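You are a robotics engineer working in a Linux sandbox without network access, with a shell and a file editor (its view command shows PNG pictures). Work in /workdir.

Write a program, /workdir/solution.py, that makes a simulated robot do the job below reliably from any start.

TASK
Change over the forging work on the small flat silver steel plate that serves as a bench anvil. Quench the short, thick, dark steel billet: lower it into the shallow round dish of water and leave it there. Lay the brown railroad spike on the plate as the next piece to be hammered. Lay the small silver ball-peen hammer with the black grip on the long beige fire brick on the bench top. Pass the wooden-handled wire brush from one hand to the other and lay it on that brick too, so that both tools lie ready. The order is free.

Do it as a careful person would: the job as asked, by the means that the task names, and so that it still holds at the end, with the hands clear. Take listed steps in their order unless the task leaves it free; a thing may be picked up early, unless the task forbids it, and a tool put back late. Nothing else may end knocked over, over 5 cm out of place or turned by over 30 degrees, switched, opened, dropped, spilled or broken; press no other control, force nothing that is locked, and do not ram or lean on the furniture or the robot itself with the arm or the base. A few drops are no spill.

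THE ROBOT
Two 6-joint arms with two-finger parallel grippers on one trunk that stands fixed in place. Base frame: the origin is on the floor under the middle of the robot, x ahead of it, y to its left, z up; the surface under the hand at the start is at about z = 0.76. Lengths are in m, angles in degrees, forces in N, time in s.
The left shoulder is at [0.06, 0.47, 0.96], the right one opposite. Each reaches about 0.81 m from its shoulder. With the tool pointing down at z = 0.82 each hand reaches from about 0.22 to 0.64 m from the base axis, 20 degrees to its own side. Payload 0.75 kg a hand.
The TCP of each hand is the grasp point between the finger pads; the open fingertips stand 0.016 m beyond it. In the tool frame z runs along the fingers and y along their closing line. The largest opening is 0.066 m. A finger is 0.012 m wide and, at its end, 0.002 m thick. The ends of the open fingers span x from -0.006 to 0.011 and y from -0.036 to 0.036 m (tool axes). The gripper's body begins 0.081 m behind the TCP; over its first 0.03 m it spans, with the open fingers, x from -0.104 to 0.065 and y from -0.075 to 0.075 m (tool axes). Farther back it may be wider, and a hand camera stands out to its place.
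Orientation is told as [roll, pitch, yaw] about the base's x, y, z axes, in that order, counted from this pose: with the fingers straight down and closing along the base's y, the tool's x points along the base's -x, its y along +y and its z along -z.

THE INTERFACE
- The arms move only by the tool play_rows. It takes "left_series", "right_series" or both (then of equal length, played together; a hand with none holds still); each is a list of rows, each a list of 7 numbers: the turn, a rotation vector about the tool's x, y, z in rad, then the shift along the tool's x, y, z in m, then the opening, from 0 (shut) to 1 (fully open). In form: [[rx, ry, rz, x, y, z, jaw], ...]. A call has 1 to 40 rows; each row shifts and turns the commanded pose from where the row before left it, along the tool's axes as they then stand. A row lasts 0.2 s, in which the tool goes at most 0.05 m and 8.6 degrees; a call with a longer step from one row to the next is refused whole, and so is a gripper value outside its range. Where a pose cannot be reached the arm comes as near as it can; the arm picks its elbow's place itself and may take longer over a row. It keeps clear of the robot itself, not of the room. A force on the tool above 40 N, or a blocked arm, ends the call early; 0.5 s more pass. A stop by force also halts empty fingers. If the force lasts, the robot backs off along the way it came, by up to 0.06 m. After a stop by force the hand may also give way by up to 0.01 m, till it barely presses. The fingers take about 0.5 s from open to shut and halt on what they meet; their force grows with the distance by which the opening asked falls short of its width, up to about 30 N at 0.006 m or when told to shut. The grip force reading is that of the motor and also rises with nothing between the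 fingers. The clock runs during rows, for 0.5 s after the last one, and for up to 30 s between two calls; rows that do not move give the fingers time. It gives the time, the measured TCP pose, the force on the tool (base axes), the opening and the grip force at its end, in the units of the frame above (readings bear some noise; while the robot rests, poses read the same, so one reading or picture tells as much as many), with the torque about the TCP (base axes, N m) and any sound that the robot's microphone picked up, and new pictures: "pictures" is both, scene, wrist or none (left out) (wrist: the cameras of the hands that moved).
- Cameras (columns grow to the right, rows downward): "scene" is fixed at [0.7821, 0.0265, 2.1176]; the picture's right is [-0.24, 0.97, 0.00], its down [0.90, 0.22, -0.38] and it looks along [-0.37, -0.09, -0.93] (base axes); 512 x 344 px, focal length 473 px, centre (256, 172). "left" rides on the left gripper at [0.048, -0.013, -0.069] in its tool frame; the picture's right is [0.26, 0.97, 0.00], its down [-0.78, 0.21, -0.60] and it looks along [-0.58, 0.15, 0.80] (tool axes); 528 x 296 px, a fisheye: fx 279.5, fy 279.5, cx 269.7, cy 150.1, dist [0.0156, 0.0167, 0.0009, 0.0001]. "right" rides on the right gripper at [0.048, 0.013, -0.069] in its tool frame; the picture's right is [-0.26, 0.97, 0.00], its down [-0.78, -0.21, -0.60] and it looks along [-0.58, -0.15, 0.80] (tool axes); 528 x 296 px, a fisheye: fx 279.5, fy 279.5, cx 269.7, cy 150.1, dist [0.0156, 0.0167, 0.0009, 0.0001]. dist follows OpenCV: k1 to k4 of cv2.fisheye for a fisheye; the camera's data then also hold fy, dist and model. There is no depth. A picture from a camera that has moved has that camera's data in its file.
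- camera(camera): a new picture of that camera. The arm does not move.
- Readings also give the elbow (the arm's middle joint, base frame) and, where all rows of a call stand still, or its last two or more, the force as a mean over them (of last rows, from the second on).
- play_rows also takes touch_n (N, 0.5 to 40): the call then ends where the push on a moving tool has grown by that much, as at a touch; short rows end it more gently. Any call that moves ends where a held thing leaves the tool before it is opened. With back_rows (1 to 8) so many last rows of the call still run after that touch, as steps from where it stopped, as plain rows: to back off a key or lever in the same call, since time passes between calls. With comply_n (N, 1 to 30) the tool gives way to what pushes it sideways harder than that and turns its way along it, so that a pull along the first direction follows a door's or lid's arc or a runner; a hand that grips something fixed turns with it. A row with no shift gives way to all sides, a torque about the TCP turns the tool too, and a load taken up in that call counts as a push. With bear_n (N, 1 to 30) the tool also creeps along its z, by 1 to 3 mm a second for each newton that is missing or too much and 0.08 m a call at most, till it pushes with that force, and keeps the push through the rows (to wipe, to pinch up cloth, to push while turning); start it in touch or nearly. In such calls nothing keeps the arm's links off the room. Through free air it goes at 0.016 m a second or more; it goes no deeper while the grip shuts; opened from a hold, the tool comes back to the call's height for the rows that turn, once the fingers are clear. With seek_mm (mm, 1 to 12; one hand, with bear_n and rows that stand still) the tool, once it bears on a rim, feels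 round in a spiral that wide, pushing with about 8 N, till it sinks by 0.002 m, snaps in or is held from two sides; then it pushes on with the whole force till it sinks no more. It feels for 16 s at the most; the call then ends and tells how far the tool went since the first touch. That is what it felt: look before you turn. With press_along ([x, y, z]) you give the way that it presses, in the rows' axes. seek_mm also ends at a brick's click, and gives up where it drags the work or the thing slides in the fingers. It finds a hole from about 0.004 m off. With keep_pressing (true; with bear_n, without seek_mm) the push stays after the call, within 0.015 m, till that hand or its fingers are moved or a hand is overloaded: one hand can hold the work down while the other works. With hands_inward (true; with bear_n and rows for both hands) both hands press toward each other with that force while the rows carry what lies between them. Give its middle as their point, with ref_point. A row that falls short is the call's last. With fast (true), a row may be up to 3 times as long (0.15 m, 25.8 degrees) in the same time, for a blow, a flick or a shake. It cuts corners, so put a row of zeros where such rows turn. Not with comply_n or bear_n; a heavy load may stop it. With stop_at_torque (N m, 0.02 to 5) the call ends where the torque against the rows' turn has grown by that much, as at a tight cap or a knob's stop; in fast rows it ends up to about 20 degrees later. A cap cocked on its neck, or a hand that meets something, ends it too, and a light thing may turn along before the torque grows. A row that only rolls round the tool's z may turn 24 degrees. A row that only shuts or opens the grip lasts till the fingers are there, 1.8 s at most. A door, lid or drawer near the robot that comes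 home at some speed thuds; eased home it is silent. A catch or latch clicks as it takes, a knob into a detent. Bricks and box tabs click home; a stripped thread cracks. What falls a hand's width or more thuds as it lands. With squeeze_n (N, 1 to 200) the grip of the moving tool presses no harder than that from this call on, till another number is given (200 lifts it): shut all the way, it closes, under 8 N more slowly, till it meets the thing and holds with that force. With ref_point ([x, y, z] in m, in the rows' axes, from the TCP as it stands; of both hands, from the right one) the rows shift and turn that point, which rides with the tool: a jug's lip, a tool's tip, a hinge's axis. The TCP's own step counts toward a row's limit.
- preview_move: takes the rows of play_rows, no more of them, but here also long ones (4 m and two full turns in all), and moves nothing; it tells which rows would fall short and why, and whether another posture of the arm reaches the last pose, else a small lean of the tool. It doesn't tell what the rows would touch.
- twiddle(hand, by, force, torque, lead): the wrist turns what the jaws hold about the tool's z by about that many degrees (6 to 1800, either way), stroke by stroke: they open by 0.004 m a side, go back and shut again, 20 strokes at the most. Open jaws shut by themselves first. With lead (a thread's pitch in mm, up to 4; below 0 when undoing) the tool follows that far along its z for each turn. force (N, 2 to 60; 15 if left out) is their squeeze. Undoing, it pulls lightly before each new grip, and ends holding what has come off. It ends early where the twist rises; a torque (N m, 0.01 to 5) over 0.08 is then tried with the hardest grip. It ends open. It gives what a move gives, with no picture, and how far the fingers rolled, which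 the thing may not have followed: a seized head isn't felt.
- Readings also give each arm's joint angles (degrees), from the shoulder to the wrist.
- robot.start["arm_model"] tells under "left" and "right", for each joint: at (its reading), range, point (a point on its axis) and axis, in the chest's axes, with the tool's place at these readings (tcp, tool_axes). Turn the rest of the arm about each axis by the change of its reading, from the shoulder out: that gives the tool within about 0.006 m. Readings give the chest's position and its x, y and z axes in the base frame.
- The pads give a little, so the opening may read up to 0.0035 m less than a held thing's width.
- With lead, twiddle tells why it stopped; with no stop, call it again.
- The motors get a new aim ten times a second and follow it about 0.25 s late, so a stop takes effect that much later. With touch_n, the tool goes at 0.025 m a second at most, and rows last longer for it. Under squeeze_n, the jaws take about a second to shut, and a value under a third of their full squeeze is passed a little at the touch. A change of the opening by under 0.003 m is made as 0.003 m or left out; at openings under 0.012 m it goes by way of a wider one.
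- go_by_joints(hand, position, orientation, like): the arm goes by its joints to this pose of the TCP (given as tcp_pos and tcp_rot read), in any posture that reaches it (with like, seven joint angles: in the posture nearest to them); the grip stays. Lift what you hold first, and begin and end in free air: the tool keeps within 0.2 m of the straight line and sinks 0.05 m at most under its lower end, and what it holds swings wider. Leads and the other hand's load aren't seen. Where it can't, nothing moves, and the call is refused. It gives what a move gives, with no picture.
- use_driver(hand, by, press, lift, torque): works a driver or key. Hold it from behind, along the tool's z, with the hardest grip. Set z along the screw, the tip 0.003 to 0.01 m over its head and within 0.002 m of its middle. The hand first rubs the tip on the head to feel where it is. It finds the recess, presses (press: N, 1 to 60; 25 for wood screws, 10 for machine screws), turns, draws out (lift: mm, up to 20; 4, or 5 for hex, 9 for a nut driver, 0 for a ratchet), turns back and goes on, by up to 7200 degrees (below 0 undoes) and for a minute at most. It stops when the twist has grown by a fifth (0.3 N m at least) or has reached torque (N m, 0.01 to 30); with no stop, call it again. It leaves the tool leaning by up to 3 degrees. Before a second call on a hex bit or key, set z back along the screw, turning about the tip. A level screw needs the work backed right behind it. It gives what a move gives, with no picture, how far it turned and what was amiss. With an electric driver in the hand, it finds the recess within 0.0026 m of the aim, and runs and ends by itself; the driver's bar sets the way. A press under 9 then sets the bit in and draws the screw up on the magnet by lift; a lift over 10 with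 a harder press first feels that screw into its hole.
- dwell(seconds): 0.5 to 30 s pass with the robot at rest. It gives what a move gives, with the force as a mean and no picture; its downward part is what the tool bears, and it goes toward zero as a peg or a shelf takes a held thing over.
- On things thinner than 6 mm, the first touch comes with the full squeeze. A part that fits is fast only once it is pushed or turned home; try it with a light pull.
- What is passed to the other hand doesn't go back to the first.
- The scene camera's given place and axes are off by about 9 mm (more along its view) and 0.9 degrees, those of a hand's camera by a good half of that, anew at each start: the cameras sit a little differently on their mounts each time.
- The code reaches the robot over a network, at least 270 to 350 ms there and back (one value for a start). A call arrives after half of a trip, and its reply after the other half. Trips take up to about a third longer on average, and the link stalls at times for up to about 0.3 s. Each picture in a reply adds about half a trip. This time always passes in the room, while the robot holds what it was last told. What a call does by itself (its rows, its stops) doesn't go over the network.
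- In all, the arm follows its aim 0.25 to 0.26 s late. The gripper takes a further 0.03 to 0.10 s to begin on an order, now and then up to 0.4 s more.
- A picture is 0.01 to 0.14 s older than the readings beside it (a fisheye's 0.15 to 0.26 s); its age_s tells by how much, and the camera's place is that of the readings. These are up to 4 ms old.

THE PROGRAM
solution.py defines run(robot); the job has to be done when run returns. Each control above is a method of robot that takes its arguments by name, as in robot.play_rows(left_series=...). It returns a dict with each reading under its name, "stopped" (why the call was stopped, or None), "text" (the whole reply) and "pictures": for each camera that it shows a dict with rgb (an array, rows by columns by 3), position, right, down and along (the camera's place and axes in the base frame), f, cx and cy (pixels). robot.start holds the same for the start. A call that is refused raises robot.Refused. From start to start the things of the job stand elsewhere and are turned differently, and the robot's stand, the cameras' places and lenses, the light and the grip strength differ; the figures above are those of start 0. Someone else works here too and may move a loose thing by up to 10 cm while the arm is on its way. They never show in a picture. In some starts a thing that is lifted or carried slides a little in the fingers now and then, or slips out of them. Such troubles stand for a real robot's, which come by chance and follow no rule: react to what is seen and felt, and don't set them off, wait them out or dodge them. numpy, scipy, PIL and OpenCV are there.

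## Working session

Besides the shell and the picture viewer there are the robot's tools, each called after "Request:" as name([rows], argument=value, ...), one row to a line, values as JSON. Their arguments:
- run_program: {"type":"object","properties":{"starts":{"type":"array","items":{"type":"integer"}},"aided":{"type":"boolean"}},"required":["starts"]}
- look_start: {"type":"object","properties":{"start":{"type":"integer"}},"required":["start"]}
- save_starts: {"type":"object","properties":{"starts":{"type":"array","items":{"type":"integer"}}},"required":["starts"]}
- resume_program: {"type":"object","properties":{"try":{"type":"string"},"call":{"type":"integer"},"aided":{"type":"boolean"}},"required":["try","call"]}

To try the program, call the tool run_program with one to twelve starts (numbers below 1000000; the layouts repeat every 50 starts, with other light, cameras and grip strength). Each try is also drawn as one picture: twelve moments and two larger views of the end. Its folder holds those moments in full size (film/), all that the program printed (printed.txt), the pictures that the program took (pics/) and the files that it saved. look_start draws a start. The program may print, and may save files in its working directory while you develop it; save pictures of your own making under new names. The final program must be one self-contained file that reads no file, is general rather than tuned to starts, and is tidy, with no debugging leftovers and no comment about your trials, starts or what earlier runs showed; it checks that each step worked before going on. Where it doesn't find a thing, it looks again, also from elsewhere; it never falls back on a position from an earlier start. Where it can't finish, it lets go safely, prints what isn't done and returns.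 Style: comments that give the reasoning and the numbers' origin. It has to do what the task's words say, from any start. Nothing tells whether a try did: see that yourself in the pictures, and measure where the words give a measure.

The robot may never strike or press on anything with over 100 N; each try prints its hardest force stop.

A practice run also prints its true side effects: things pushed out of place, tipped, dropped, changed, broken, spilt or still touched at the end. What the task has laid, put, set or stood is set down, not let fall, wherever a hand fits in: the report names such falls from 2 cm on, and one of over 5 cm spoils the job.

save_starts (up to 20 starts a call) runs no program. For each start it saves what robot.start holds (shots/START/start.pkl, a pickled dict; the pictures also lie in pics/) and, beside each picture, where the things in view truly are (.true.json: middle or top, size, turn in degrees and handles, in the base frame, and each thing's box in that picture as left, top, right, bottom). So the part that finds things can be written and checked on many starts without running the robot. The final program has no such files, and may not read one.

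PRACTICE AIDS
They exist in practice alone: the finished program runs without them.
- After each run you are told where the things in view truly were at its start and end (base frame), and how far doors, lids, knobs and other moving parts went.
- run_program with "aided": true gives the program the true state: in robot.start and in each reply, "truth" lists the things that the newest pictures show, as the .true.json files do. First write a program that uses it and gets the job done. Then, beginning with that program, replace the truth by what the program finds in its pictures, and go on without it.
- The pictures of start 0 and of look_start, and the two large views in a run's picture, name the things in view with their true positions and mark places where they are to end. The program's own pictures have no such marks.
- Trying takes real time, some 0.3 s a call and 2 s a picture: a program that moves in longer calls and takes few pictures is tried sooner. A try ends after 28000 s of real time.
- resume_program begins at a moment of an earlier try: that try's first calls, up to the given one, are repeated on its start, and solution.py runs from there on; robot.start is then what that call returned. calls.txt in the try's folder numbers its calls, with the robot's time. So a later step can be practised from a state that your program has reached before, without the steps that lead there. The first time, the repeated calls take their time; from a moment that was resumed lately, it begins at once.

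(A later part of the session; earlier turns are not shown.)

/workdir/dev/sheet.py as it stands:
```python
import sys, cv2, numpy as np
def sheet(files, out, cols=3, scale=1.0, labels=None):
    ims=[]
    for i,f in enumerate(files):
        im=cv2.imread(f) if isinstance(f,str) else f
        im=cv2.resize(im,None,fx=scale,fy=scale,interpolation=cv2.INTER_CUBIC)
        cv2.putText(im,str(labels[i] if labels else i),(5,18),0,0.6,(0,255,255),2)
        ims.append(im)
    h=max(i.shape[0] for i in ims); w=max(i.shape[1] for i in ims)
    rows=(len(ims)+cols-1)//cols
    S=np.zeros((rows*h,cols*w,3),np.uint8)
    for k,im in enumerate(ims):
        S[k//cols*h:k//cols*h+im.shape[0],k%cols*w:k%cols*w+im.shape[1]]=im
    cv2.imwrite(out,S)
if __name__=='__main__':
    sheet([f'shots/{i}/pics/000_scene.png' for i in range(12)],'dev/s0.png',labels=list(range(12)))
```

```bash
cd /workdir/dev; cat parts/p7_plan.py
```

```text
# ------------------------------------------------------------------ planning
#
# Each choice (grip, place, viewpoint) is the cheapest of a list. A cost of 1 is about one mild drawback.

JAW_ROOM = 9 * MM    # between each open pad and the thing; the hand gets within 3 mm of its aim
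CARRY_ROOM = 22 * MM  # under whatever moves over the bench; a moving arm strays by 10 mm
PASS_LEAN = 35 * DEG  # facing each other at this lean, two hands fit on the brush's head with 25 mm between
PASS_GRIPS = ((5 * MM, 0), (100 * MM, np.pi))  # x and facing: either end of the head's flat sides


def over(value, limit, unit):
    return (max(value - limit, 0) / unit) ** 2


def grip_pose(shape, x, facing, lean):
    """The hand's pose as seen from a thing. The fingertips' corners are 16 mm past the TCP, 11 mm beside it."""
    return pose_at(x, 0, shape.tips + 16 * MM * np.cos(lean) + 11 * MM * abs(np.sin(lean)), facing, lean)


class Planner:
    def __init__(self, cell):
        self.cell, self.map = cell, cell.map

    def obstacles(self, balls, skip=()):
        """For each known thing: how far the balls' centres are beside it and above it."""
        for name, shape in self.map.shapes.items():
            pose = self.map[name]
            if name not in skip and np.linalg.norm(balls[:, :2] - pose[:2], axis=1).min() < shape.radius + 0.07:
                yield name, shape.outside(pose, balls[:, :3]), to_local(pose, balls[:, :3])[:, 2] - shape.top

    def gap(self, balls, skip):
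        """Least distance from the balls to the things, and to the robot's stand behind the bench."""
        gaps = [np.hypot(np.maximum(balls[:, 0] - 0.15, 0), np.maximum(balls[:, 2] - 0.84, 0))]
        for name, beside, above in self.obstacles(balls, skip):
            if name == "dish":  # hollow: its wall slopes in by 15 mm on the way down
                beside = np.maximum(beside, -beside - 5 * MM + 0.4 * np.minimum(above, 0))
            gaps.append(np.hypot(np.maximum(beside, 0), np.maximum(above, 0)) + np.minimum(np.maximum(beside, above), 0))
        return (np.array(gaps) - balls[:, 3]).min()

    def crowding(self, balls, skip):
        gap = self.gap(balls, skip)
        return np.inf if gap < -2 * MM else over(-gap, -10 * MM, 5 * MM)

    def strain(self, arm, pose):
        """Cost of the arm's posture. With the elbow under 45 degrees, its friction reads as 40 N and stops the arm."""
        q = arm.solve(pose)
        if q is None or min(*(q - arm.chain.low), *(arm.chain.high - q)) < 10 * DEG or q[2] < 33 * DEG:
            return np.inf
        return over(-q[2], -56 * DEG, 9 * DEG) + over(q[2], 145 * DEG, 12 * DEG) + over(abs(q[5]), 110 * DEG, 35 * DEG)

    def hand_cost(self, arm, pose, opening, skip=()):
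        cost = self.strain(arm, pose)
        if cost < np.inf:
            balls, others = hand_balls(pose, opening), self.map.arm_balls(self.cell.reply, self.cell.other(arm).hand)
            apart = np.linalg.norm(balls[:, None, :3] - others[:, :3], axis=-1) - balls[:, 3:] - others[:, 3]
            # Tall cans stand on the bench beyond the left shoulder.
            sideways = np.where(balls[:, 0] > 0.2, balls[:, 1] + balls[:, 3], 0).max()
            cost += self.crowding(balls, skip) + over(-apart.min(), -15 * MM, 8 * MM) + over(sideways, 0.49, 0.04)
        return cost

    def work_cost(self, arm, shape, pose, grip, skip, room=JAW_ROOM):
        """Cost of holding a thing at a pose, and of getting there from above."""
        hand = compose(pose, grip)
        cost = self.strain(arm, hand + pose_at(z=0.06))
        return cost if cost == np.inf else cost + self.hand_cost(arm, hand, shape.width + 2 * room, skip)

    def safe_height(self, arm, target, skip=()):
        """TCP height at which the hand and its load clear everything on their way to a pose."""
        height = 0
        for pose in [arm.goal, *arm.chain.path(arm.goal, target, 0.02)]:
            balls = hand_balls(pose, arm.width())
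            if arm.load:
                balls = np.vstack([balls, arm.load.shape.footprint(arm.load_pose(pose))])
            lowest = (balls[:, 2] - balls[:, 3]).min() - BENCH_Z
            for _, beside, above in self.obstacles(balls, skip):
                lowest = np.min(above - balls[:, 3], where=beside - balls[:, 3] < 20 * MM, initial=lowest)
            height = max(height, pose[2] - lowest + CARRY_ROOM)
        return height

    def viewpoint(self, arm, point, yaw, distance):
        """A hand pose, facing about `yaw`, whose camera sees a point through the gap between the fingers."""
        sight = self.map.mounts[arm.hand][0] * TOOL + distance * np.array([np.sin(28 * DEG), 0, -np.cos(28 * DEG)])
        options = []
        for swing, lean in product((0, 20, -20, 45, -45, 80, -80), (0, -12, 12, 24, 36)):
            pose = pose_at(yaw=yaw + swing * DEG, pitch=lean * DEG)
            pose[:3] = point - to_base(pose, sight)
            options.append((self.hand_cost(arm, pose, FULL_OPEN) + (swing / 25) ** 2 + (lean / 25) ** 2, pose))
        cost, pose = min(options, key=lambda option: option[0])
        return pose if cost < 15 else None

    @staticmethod
    def grips(shape):
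        """(cost, grip) across a thing at its centre of mass, since the pads hold only about 0.13 N m of twist."""
        return [((shift / 6) ** 2 + ((lean - 8) / 30) ** 2, grip_pose(shape, shape.balance + shift * MM, facing, lean * DEG))
                for shift, facing, lean in product((0, -7, 7), (0, np.pi), (-10, 0, 10, 20, 28, 35))]

    def goal_places(self, name, shape):
        """(cost, pose) for a thing on its goal. A slight tilt brings a far place within reach."""
        holder = GOALS[name]
        if holder == "dish":
            local = [((pitch / 8) ** 2, pose_at(yaw=yaw * DEG, pitch=pitch * DEG))
                     for yaw, pitch in product(range(0, 360, 15), (0, -10, 10))]
        else:
            # Lengthwise, with the middle between the thing's centre and its centre of mass over the
            # holder's. The hammer keeps to one side with its face outward, which leaves the brush a lane.
            lanes = {"spike": [(0, 0), (3, 10), (3, -10)],
                     "hammer": [(0, 23 * np.sign(shape.points[:, 1].mean())), (9, 0)],
                     "brush": [(0.5, 31), (0.5, -31), (0, 22), (0, -22), (0, 0), (3, 37), (3, -37)]}[name]
            local = []
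            for (cost, lane), ends, skew, roll in product(lanes, (0, 180), (0, -7, 7, -14, 14), (0, -6, 6, -12, 12)):
                pose = compose(pose_at(yaw=ends * DEG, y=lane * MM * np.cos(ends * DEG)), pose_at(yaw=skew * DEG, roll=roll * DEG))
                pose = compose(pose, pose_at(x=-0.55 * shape.balance))
                local.append((cost + (skew / 7) ** 2 + (roll / 6) ** 2, pose))
        places = []
        for cost, pose in local:
            pose = compose(self.map[holder] * [1, 1, 0, 1, 0, 0], pose)
            pose[2] += BENCH_Z + FLOORS[holder] - shape.footprint(pose)[:, 2].min()
            places.append((cost + self.crowding(shape.footprint(pose), (name, holder)), pose))
        return places

    def free_places(self, name, shape, near):
        """(cost, pose) on the bare bench, well back from its edge; the nearer a point the better."""
        places = []
        for x, y, yaw in product(np.arange(0.32, 0.58, 0.05), np.arange(-0.4, 0.41, 0.05), range(0, 360, 30)):
            pose = pose_at(x, y, BENCH_Z, yaw * DEG)
            feet = shape.footprint(pose)
            if feet[:, 0].min() > 0.28 and self.cell.beneath(shape, pose) == "bench" and self.gap(feet, [name]) > 25 * MM:
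                places.append((np.linalg.norm(pose[:2] - near[:2]) / 0.05, pose))
        return places

    def best_place(self, arm, load, start, places, bound=np.inf):
        """(cost, pose) of the best of the places for a load that is now at `start`; long turns cost."""
        best = (bound, None)
        first = compose(start, load.grip)
        for cost, pose in sorted(places, key=lambda place: place[0]):
            if cost >= best[0]:
                break
            hand = compose(pose, load.grip)
            swing = wrap(hand[3] - arm.chain.bearing(hand)) - wrap(first[3] - arm.chain.bearing(first))
            cost += (swing / (130 * DEG)) ** 2
            if cost < best[0]:
                holder = self.cell.beneath(load.shape, pose)
                cost += self.work_cost(arm, load.shape, pose, load.grip, (load.name, holder if holder != "dish" else None))
            if cost < best[0]:
                best = (cost, pose)
        return best

    def pick_cost(self, arm, name, grip):
        """Cost of taking a thing where it lies, and the room to leave beside it."""
        shape, pose = self.map.shapes[name], self.map[name]
        holder = self.cell.beneath(shape, pose)
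        skip = (name, holder if holder != "dish" else None)
        return min((self.work_cost(arm, shape, pose, grip, skip, room) + extra, room)
                   for room, extra in ((JAW_ROOM, 0), (5 * MM, 1.5)))

    def best_pick(self, name, arms, places):
        """(cost, arm, grip, room) for taking a thing to one of the places with one hand."""
        shape, best = self.map.shapes[name], (np.inf, None, None, None)
        picks = []
        for arm, (cost, grip) in product(arms, self.grips(shape)):
            extra, room = self.pick_cost(arm, name, grip)
            picks.append((cost + extra, arm, grip, room))
        for cost, arm, grip, room in sorted(picks, key=lambda pick: pick[0]):
            if cost < best[0]:
                extra, place = self.best_place(arm, Load(name, shape, grip), self.map[name], places, min(best[0], 40) - cost)
                if place is not None:
                    best = (cost + extra, arm, grip, room)
        return best

    def passing_places(self, shape, grip):
        """(cost, pose) of the brush between the arms, the giver facing right, low over the bare bench."""
        places = []
        for x, y, skew in product((0.3, 0.33, 0.36, 0.39), (-0.09, -0.03, 0.03), (0, -15, 15)):
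            pose = compose(pose_at(x, y, BENCH_Z, (skew - 90) * DEG - grip[3]), pose_at(x=-0.05))
            lift = max([0] + [-np.min(above, where=beside < 20 * MM, initial=0)
                              for _, beside, above in self.obstacles(shape.footprint(pose), ["brush"])])
            pose[2] += lift + 30 * MM
            places.append((lift / 0.02 + (skew / 15) ** 2 + over(-x, -0.36, 0.04) + ((y + 0.03) / 0.08) ** 2, pose))
        return places

    def best_pass(self, giver, taker):
        """(cost, arm, grip, room) for taking the brush so that the other hand can take it on to the brick."""
        shape, options = self.map.shapes["brush"], []
        places = self.goal_places("brush", shape)
        grips = [grip_pose(shape, x, facing, PASS_LEAN) for x, facing in PASS_GRIPS]
        for grip, onward in (grips, grips[::-1]):
            cost, room = self.pick_cost(giver, "brush", grip)
            there, place = self.best_place(giver, Load("brush", shape, grip), self.map["brush"], self.passing_places(shape, grip))
            if place is not None:
                cost += self.best_place(taker, Load("brush", shape, onward), place, places)[0]
            options.append((cost + there, giver, grip, room))
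        return min(options, key=lambda option: option[0])
```

```bash
cd /workdir/dev; cat parts/p8_job.py; cat dbg.py build.py common.py show.py
```

```text
# ----------------------------------------------------------------------- job

AWKWARD = 14  # from this cost on, a thing is first moved to where it is easier to take


class Job:
    def __init__(self, robot):
        self.cell = Cell(robot)
        self.map, self.plan = self.cell.map, Planner(self.cell)
        self.left, self.right = self.cell.arms
        self.calibrated = set()
        self.laid = set()    # things that were set down on their goals and not moved since
        self.passed = False  # whether the brush has gone from the left hand to the right

    # ---- moving

    def travel(self, arm, target, skip=(), descend=True):
        """Up if need be, across clear of everything, and down to a pose."""
        step = STEADY if arm.load else BRISK
        height = self.plan.safe_height(arm, target, skip)
        if height > arm.pose()[2] + 3 * MM:
            arm.move(arm.goal + pose_at(z=max(height - arm.goal[2], 0)), GENTLE if arm.load else STEADY)
            arm.settle(8 * MM)
        arm.move(target + pose_at(z=max(height - target[2], 0)), step)
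        if descend and height > target[2]:
            arm.move(target, GENTLE)

    def park(self, arm):
        if np.linalg.norm((arm.goal - arm.rest_pose)[:3]) > 0.02:
            if not arm.load:
                arm.opening = FULL_OPEN
            self.travel(arm, arm.rest_pose)

    # ---- looking

    def look_from(self, arm, point, yaw, distance):
        """The hand camera's picture of a point, as a list; empty if the arm can't get a view of it."""
        pose = self.plan.viewpoint(arm, point, yaw, distance)
        if pose is None:
            return []
        self.park(self.cell.other(arm))
        self.travel(arm, pose)
        return self.cell.views(arm.hand)

    def calibrate(self, arm):
        """Three views of the things from different sides give the arm's joint offsets."""
        if arm not in self.calibrated:
            spots = np.array([self.map[name][:3] for name in self.map.shapes])
            own = spots[np.argsort(np.linalg.norm(spots - arm.chain.shoulder, axis=1))[:4]]
            point = (own.mean(0) + spots.mean(0)) / 2
            for swing in (-45, 0, 45):
                views = self.look_from(arm, point, arm.chain.bearing(point) + swing * DEG, 0.34)
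                if views and swing == 0:
                    self.map.fit_mount(self.cell.reply, arm.hand)
                    views = self.cell.views(arm.hand)
                self.cell.refine(views)
            self.calibrated.add(arm)

    def survey(self):
        """Find everything with the arms out of the way."""
        for arm in self.cell.arms:
            self.park(arm)
        views = self.cell.views("scene")
        for name in SHAPES:
            self.cell.locate(name, views, anywhere=True)
        self.cell.refine(views)

    # ---- handling

    def choose(self, name):
        """(arm, grip, room, places): how to take a thing, and where to if not straight to its goal."""
        shape = self.map.shapes[name]
        arms = [self.right] if name == "brush" and self.passed else self.cell.arms
        if name == "brush" and not self.passed:
            cost, *pick = self.plan.best_pass(self.left, self.right)
            helper, worker = self.right, self.left
        else:
            cost, *pick = self.plan.best_pick(name, arms, self.plan.goal_places(name, shape))
            helper, worker = sorted(self.cell.arms, key=lambda arm: -np.linalg.norm(self.map[GOALS[name]][:3] - arm.chain.shoulder))
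        if cost > AWKWARD:
            places = self.plan.free_places(name, shape, worker.chain.shoulder * [1, 0.6, 1] + [0.3, 0, 0])
            detour, *relay = self.plan.best_pick(name, arms, places)
            if detour < np.inf:
                return *relay, places
        if cost == np.inf:
            raise Trouble(f"no way was found to take the {name}")
        return *pick, None

    def pick(self, name):
        """Take a thing; gives the arm that holds it and the places that it was taken for."""
        for _ in range(3):
            arm, grip, room, places = self.choose(name)
            self.calibrate(arm)
            shape, expected = self.map.shapes[name], self.map[name]
            # A close look, for the last millimetres and in case the thing has been moved.
            middle = to_base(expected, np.array([grip[0] / 2, 0, shape.top]))
            views = self.look_from(arm, middle, expected[3] + grip[3], 0.14 + 0.85 * shape.radius)
            if not self.cell.locate(name, views or self.cell.views("scene")):
                raise Trouble(f"the {name} isn't where it was")
            self.cell.refine(views)
            if self.map.shapes[name] is shape and np.linalg.norm((self.map[name] - expected)[:4] * [1, 1, 1, 0.1]) < 15 * MM:
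                break
        else:
            raise Trouble(f"the {name} doesn't lie still")
        self.laid.discard(name)
        self.grasp(arm, name, grip, room)
        return arm, places

    def grasp(self, arm, name, grip, room):
        shape, pose = self.map.shapes[name], self.map[name]
        hand = compose(pose, grip)
        arm.opening = shape.width + 2 * room
        # Line up with the fingertips just above the thing; going on down, the lag stays the same.
        self.travel(arm, hand + pose_at(z=shape.top - shape.tips + 5 * MM))
        arm.settle(2 * MM)
        arm.move(hand, GENTLE / 2)
        if arm.settle(2 * MM) > 6 * MM:
            raise Trouble(f"the fingers don't get round the {name}")
        arm.set_jaws(0)
        if abs(arm.width() - shape.width) > 6 * MM:
            raise Trouble(f"the fingers haven't closed on the {name}")
        # The pads have centred and squared the thing; the rest of the grip is as the hand got to it.
        reached = relative(pose, arm.pose())
        arm.load = Load(name, shape, pose_at(reached[0], 0, reached[2], grip[3], reached[4], reached[5]))
        self.cell.forget(name)

    def release(self, arm):
        """Open just enough, and draw the fingers straight up."""
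        load, pose, arm.load = arm.load, arm.load_pose(), None
        arm.set_jaws(arm.width() + 2 * JAW_ROOM)
        arm.move(arm.goal + pose_at(z=0.06), GENTLE)
        return load, pose

    def lay(self, arm, places=None):
        """Set the load down on its goal, or on one of the given places."""
        load, holder = arm.load, None if places else GOALS[arm.load.name]
        for _ in range(4):
            options = places or self.plan.goal_places(load.name, load.shape)
            place = self.plan.best_place(arm, load, arm.load_pose(), options)[1]
            if place is None:
                raise Trouble(f"there is no place for the {load.name} within reach")
            hand = compose(place, load.grip)
            self.travel(arm, hand + pose_at(z=0.02), descend=False)
            if not holder:
                break
            # The goal may have been moved while the hand was on its way.
            seen_from, views = relative(self.map[holder], place), self.cell.views(arm.hand, "scene")
            if self.cell.still_there(holder, views):
                self.cell.refine(views)
                place = compose(self.map[holder], seen_from)
                hand = compose(place, load.grip)
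                break
            raise Trouble(f"the {holder} isn't where it was")
        arm.move(hand + pose_at(z=0.02), GENTLE)
        arm.settle(2.5 * MM)
        arm.feel_down(0.032)
        if arm.pose()[2] - hand[2] > 14 * MM:
            raise Trouble(f"something is in the way under the {load.name}")
        pose = self.release(arm)[1]
        floor = BENCH_Z + FLOORS[holder or "bench"]
        self.map.put(load.name, load.shape, pose_at(*pose[:2], floor, pose[3]), LEVEL)
        if holder:
            self.laid.add(load.name)

    def hand_over(self, giver, taker):
        """Pass the brush in the air: the giver lets go only once the taker's fingers are felt to hold it."""
        load = giver.load
        place = self.plan.best_place(giver, load, giver.load_pose(), self.plan.passing_places(load.shape, load.grip))[1]
        self.travel(giver, compose(place, load.grip))
        giver.settle(3 * MM)
        x, facing = max(PASS_GRIPS, key=lambda other: abs(other[0] - load.grip[0]))
        grip = grip_pose(load.shape, x, facing, PASS_LEAN)
        self.travel(taker, compose(compose(giver.load_pose(), grip), pose_at(-0.03, 0, 0.11, pitch=-10 * DEG)))
        views = self.cell.views(taker.hand, giver.hand, "scene", show_load=True)
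        hand = compose(giver.load_pose(), grip)
        taker.opening = load.shape.width + 3 * JAW_ROOM
        taker.move(hand + pose_at(z=0.03), GENTLE)
        taker.settle(2.5 * MM)
        taker.move(compose(giver.load_pose(), grip), GENTLE / 2)
        taker.settle(2 * MM)
        taker.set_jaws(0)
        if abs(taker.width() - load.shape.width) > 4 * MM:
            raise Trouble("the second hand hasn't closed on the brush")
        reached = relative(giver.load_pose(), taker.pose())
        taker.load = Load(load.name, load.shape, pose_at(reached[0], 0, reached[2], facing, *reached[4:]))
        giver.load = None
        giver.set_jaws(load.shape.width + 3 * JAW_ROOM)
        self.passed = True
        giver.move(compose(giver.goal, pose_at(z=0.09)), GENTLE)
        self.park(giver)

    def transfer(self, name):
        if name == "brush":
            self.calibrate(self.right)
        arm, places = self.pick(name)
        if name == "brush" and not self.passed and not places:
            self.hand_over(arm, self.right)
            arm = self.right
        self.lay(arm, places)

    def let_go(self):
        """After trouble: empty hands open and rise, and a load is set down on the bare bench."""
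        for arm in sorted(self.cell.arms, key=lambda arm: bool(arm.load)):
            if arm.load:
                self.lay(arm, self.plan.free_places(arm.load.name, arm.load.shape, arm.pose()))
            elif arm.goal[2] < 0.95:
                arm.set_jaws(max(arm.opening, arm.width() + 2 * JAW_ROOM))
                arm.move(arm.goal + pose_at(z=0.06), GENTLE)
            self.park(arm)

    # ---- the whole

    def in_place(self, name):
        """Whether a thing was set down on its goal and is seen to lie well within it."""
        if name not in self.laid or name not in self.map.shapes:
            return False
        shape, pose = self.map.shapes[name], self.map[name]
        points = shape.footprint(pose)[:, :3] if name == "billet" else [pose[:3], shape.centre(pose)]
        return self.cell.depth_in(GOALS[name], points) > 6 * MM

    def run(self):
        for hand in HANDS:
            self.map.fit_mount(self.cell.reply, hand)
        tries = dict.fromkeys(GOALS, 0)
        while True:
            self.survey()
            open_steps = [name for name in GOALS if not self.in_place(name)]
            ready = [name for name in open_steps if tries[name] < 4 and {name, GOALS[name]} <= set(self.map.shapes)]
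            if not ready:
                break
            tries[ready[0]] += 1
            try:
                self.transfer(ready[0])
            except Trouble as trouble:
                print(f"Trying again: {trouble}.")
                self.let_go()
        for name in open_steps:
            print(f"Not done: the {name} isn't on the {GOALS[name]}.")


def run(robot):
    Job(robot).run()


import pickle as _pk, time as _time, traceback as _tb
np.set_printoptions(suppress=True, linewidth=220, precision=1)
_N={'brick':'large fire brick','dish':'flux dish','plate':'steel plate','billet':'steel billet','brush':'wire brush','spike':'railroad spike','hammer':'ball-peen hammer'}
_S={}
def _p(P): return None if P is None else '['+' '.join(f'{v:.0f}' for v in np.r_[P[:3]*1000,np.degrees(P[3:])])+']'
def _f(a):
    if isinstance(a,Arm): return a.hand
    if isinstance(a,np.ndarray) and a.shape==(6,): return _p(a)
    if isinstance(a,(float,np.floating)): return f'{a:.3g}'
    if isinstance(a,Load): return f'Load({a.name},{_p(a.grip)})'
    if isinstance(a,View): return a.name
    if isinstance(a,Shape): return 'shape%d'%[k for v in SHAPES.values() for k,s in enumerate(v) if s is a][0]
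    if isinstance(a,(list,tuple)): return '('+','.join(map(_f,a))+')' if len(a)<8 else f'<{len(a)}>'
    return str(a)[:40].replace('\n','')
def _say(*a): _S['trace'].append(f"{len(_S['log'])-1:3d} t{_S['log'][-1][1].get('t',0):.0f} "+' '.join(map(str,a)))
def _trace(cls,name,before=False):
    fn=getattr(cls,name)
    def w(self,*a,**k):
        if before: _say('>',name,*map(_f,a))
        r=fn(self,*a,**k)
        if not before: _say(' ',name,*map(_f,a),'->',_f(r))
        return r
    setattr(cls,name,w)
for _n in ('survey','transfer','grasp','lay','hand_over','let_go'): _trace(Job,_n,True)
for _c,_n in ((Planner,'best_pick'),(Planner,'best_pass'),(Cell,'search'),(Arm,'feel_down'),(Job,'release')): _trace(_c,_n)
_st=Cell.still_there; _sw=sweep
def sweep(*a): _S['sw']=r=_sw(*a); return r
def _still(self,name,views):
    k=self.map[name]; r=_st(self,name,views); f,p=_S['sw']; sh=self.share_shown(views,self.map.shapes[name],p)
    _S['still'].append((name,[v.name for v in views],f,sh,r))
    if not r or f/max(sh,.01)<CONVINCING[name]+.06: _say('  still',name,_f(views),r,f'found {f:.2f} share {sh:.2f}',_p(k),_p(p))
    return r
Cell.still_there=_still
class _Proxy:
    def __init__(s,robot): s.r=robot; s.start=robot.start; s.Refused=robot.Refused
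    def __getattr__(s,n):
        fn=getattr(s.r,n)
        def w(**k):
            r=fn(**k); j=_S.get('job'); q={**r}
            if j and r.get('pictures'): q['state']=(j.map.x.copy(),{n:_f(v) for n,v in j.map.shapes.items()},{a.hand:a.load and (a.load.name,a.load.grip) for a in j.cell.arms})
            if j: q['goal']={a.hand:a.goal.copy() for a in j.cell.arms}
            _S['log'].append((n,q))
            if r.get('stopped') and 'as was asked' not in r['stopped']: _say('STOP',r['stopped'])
            for key in r:
                if 'sound' in key or 'heard' in key: _say('SOUND',r[key])
            if j and r.get('truth'):
                for a in j.cell.arms:
                    for t in r['truth']:
                        if a.load and t['name']==_N[a.load.name]:
                            P=a.load_pose(); _say('    held',a.hand,a.load.name,_p(P),'true',t['centre'],t['yaw'],t['tilt'],t['foot_top_z'],'w',a.width())
            return r
        return w
_print=print
def print(*a): _say('PRINT',*a); _print(*a)
def run(robot):
    _S.update(log=[('start',robot.start)],trace=[],still=[]); t0=_time.time()
    try:
        _S['job']=j=Job(_Proxy(robot)); j.run()
    except Exception: _say(_tb.format_exc()); raise
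    finally:
        _say('cpu',round(_time.process_time()),'wall',round(_time.time()-t0))
        _pk.dump(_S['log'],open('log.pkl','wb')); _pk.dump(_S['still'],open('still.pkl','wb')); open('trace.txt','w').write('\n'.join(_S['trace'])+'\n')
import glob,sys
def text(): return ''.join(open(f).read() for f in sorted(glob.glob('/workdir/dev/parts/p*.py')))
if __name__=='__main__':
    open('/workdir/dev/sol.py','w').write(text())
    open('/workdir/solution.py','w').write(text()+''.join(open(f).read() for f in sys.argv[1:]))
import sys; sys.path.insert(0,'/workdir/dev')
import build; open('/workdir/dev/sol.py','w').write(build.text())
from sol import *
import pickle,glob,time
from truth import truth,start
from sheet import sheet
np.set_printoptions(legacy="1.25",precision=1,suppress=True,linewidth=220)
NAMES={'brick':'large fire brick','dish':'flux dish','plate':'steel plate','billet':'steel billet','brush':'wire brush','spike':'railroad spike','hammer':'ball-peen hammer'}
def tpose(T,n):
    if isinstance(T,list): T={t['name']:t for t in T}
    t=T.get(NAMES[n])
    if t is None: return None
    a=np.radians(t['yaw']); p=np.array(t['centre'][:2]); v=np.array([-np.sin(a),np.cos(a)])
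    if n=='spike': p=p-0.0073*v
    if n=='hammer': p=p+0.0125*v; a+=np.pi
    return pose_at(*p,t['foot_top_z'][0] if n!='hammer' else t['centre'][2]-.01,a)
def load(d): return pickle.load(open(d+'/log.pkl','rb'))
def draw(view,fit):
    im=view.picture['rgb'][...,::-1].copy(); im=cv2.resize(im,None,fx=2,fy=2,interpolation=cv2.INTER_CUBIC)
    m=cv2.resize(view.clear,None,fx=2,fy=2)<.5; im[m]=im[m]//2+[40,0,0]
    P=fit.edges(fit.y[None])[0][0]
    for p,vo,vi in zip(P,fit.votes,fit.visible):
        if vi: cv2.circle(im,(int(p[0]*2+1),int(p[1]*2+1)),1,(0,255,0) if vo>.3 else (0,0,255),-1)
    return im
import sys,pickle,cv2; sys.path.insert(0,'/workdir/dev')
from sheet import sheet
L=pickle.load(open(sys.argv[1]+'/log.pkl','rb'))
ims=[];lab=[]
for a in sys.argv[4:]:
    i=int(a.rstrip('lrs')); P=L[i][1]['pictures']
    for c,p in P.items():
        if a[-1].isdigit() or c[0]==a[-1]: ims.append(p['rgb'][...,::-1].copy()); lab.append(f'{i}{c[0]}')
sheet(ims,'/workdir/dev/a.png',cols=int(sys.argv[2]),scale=float(sys.argv[3]),labels=lab)
```

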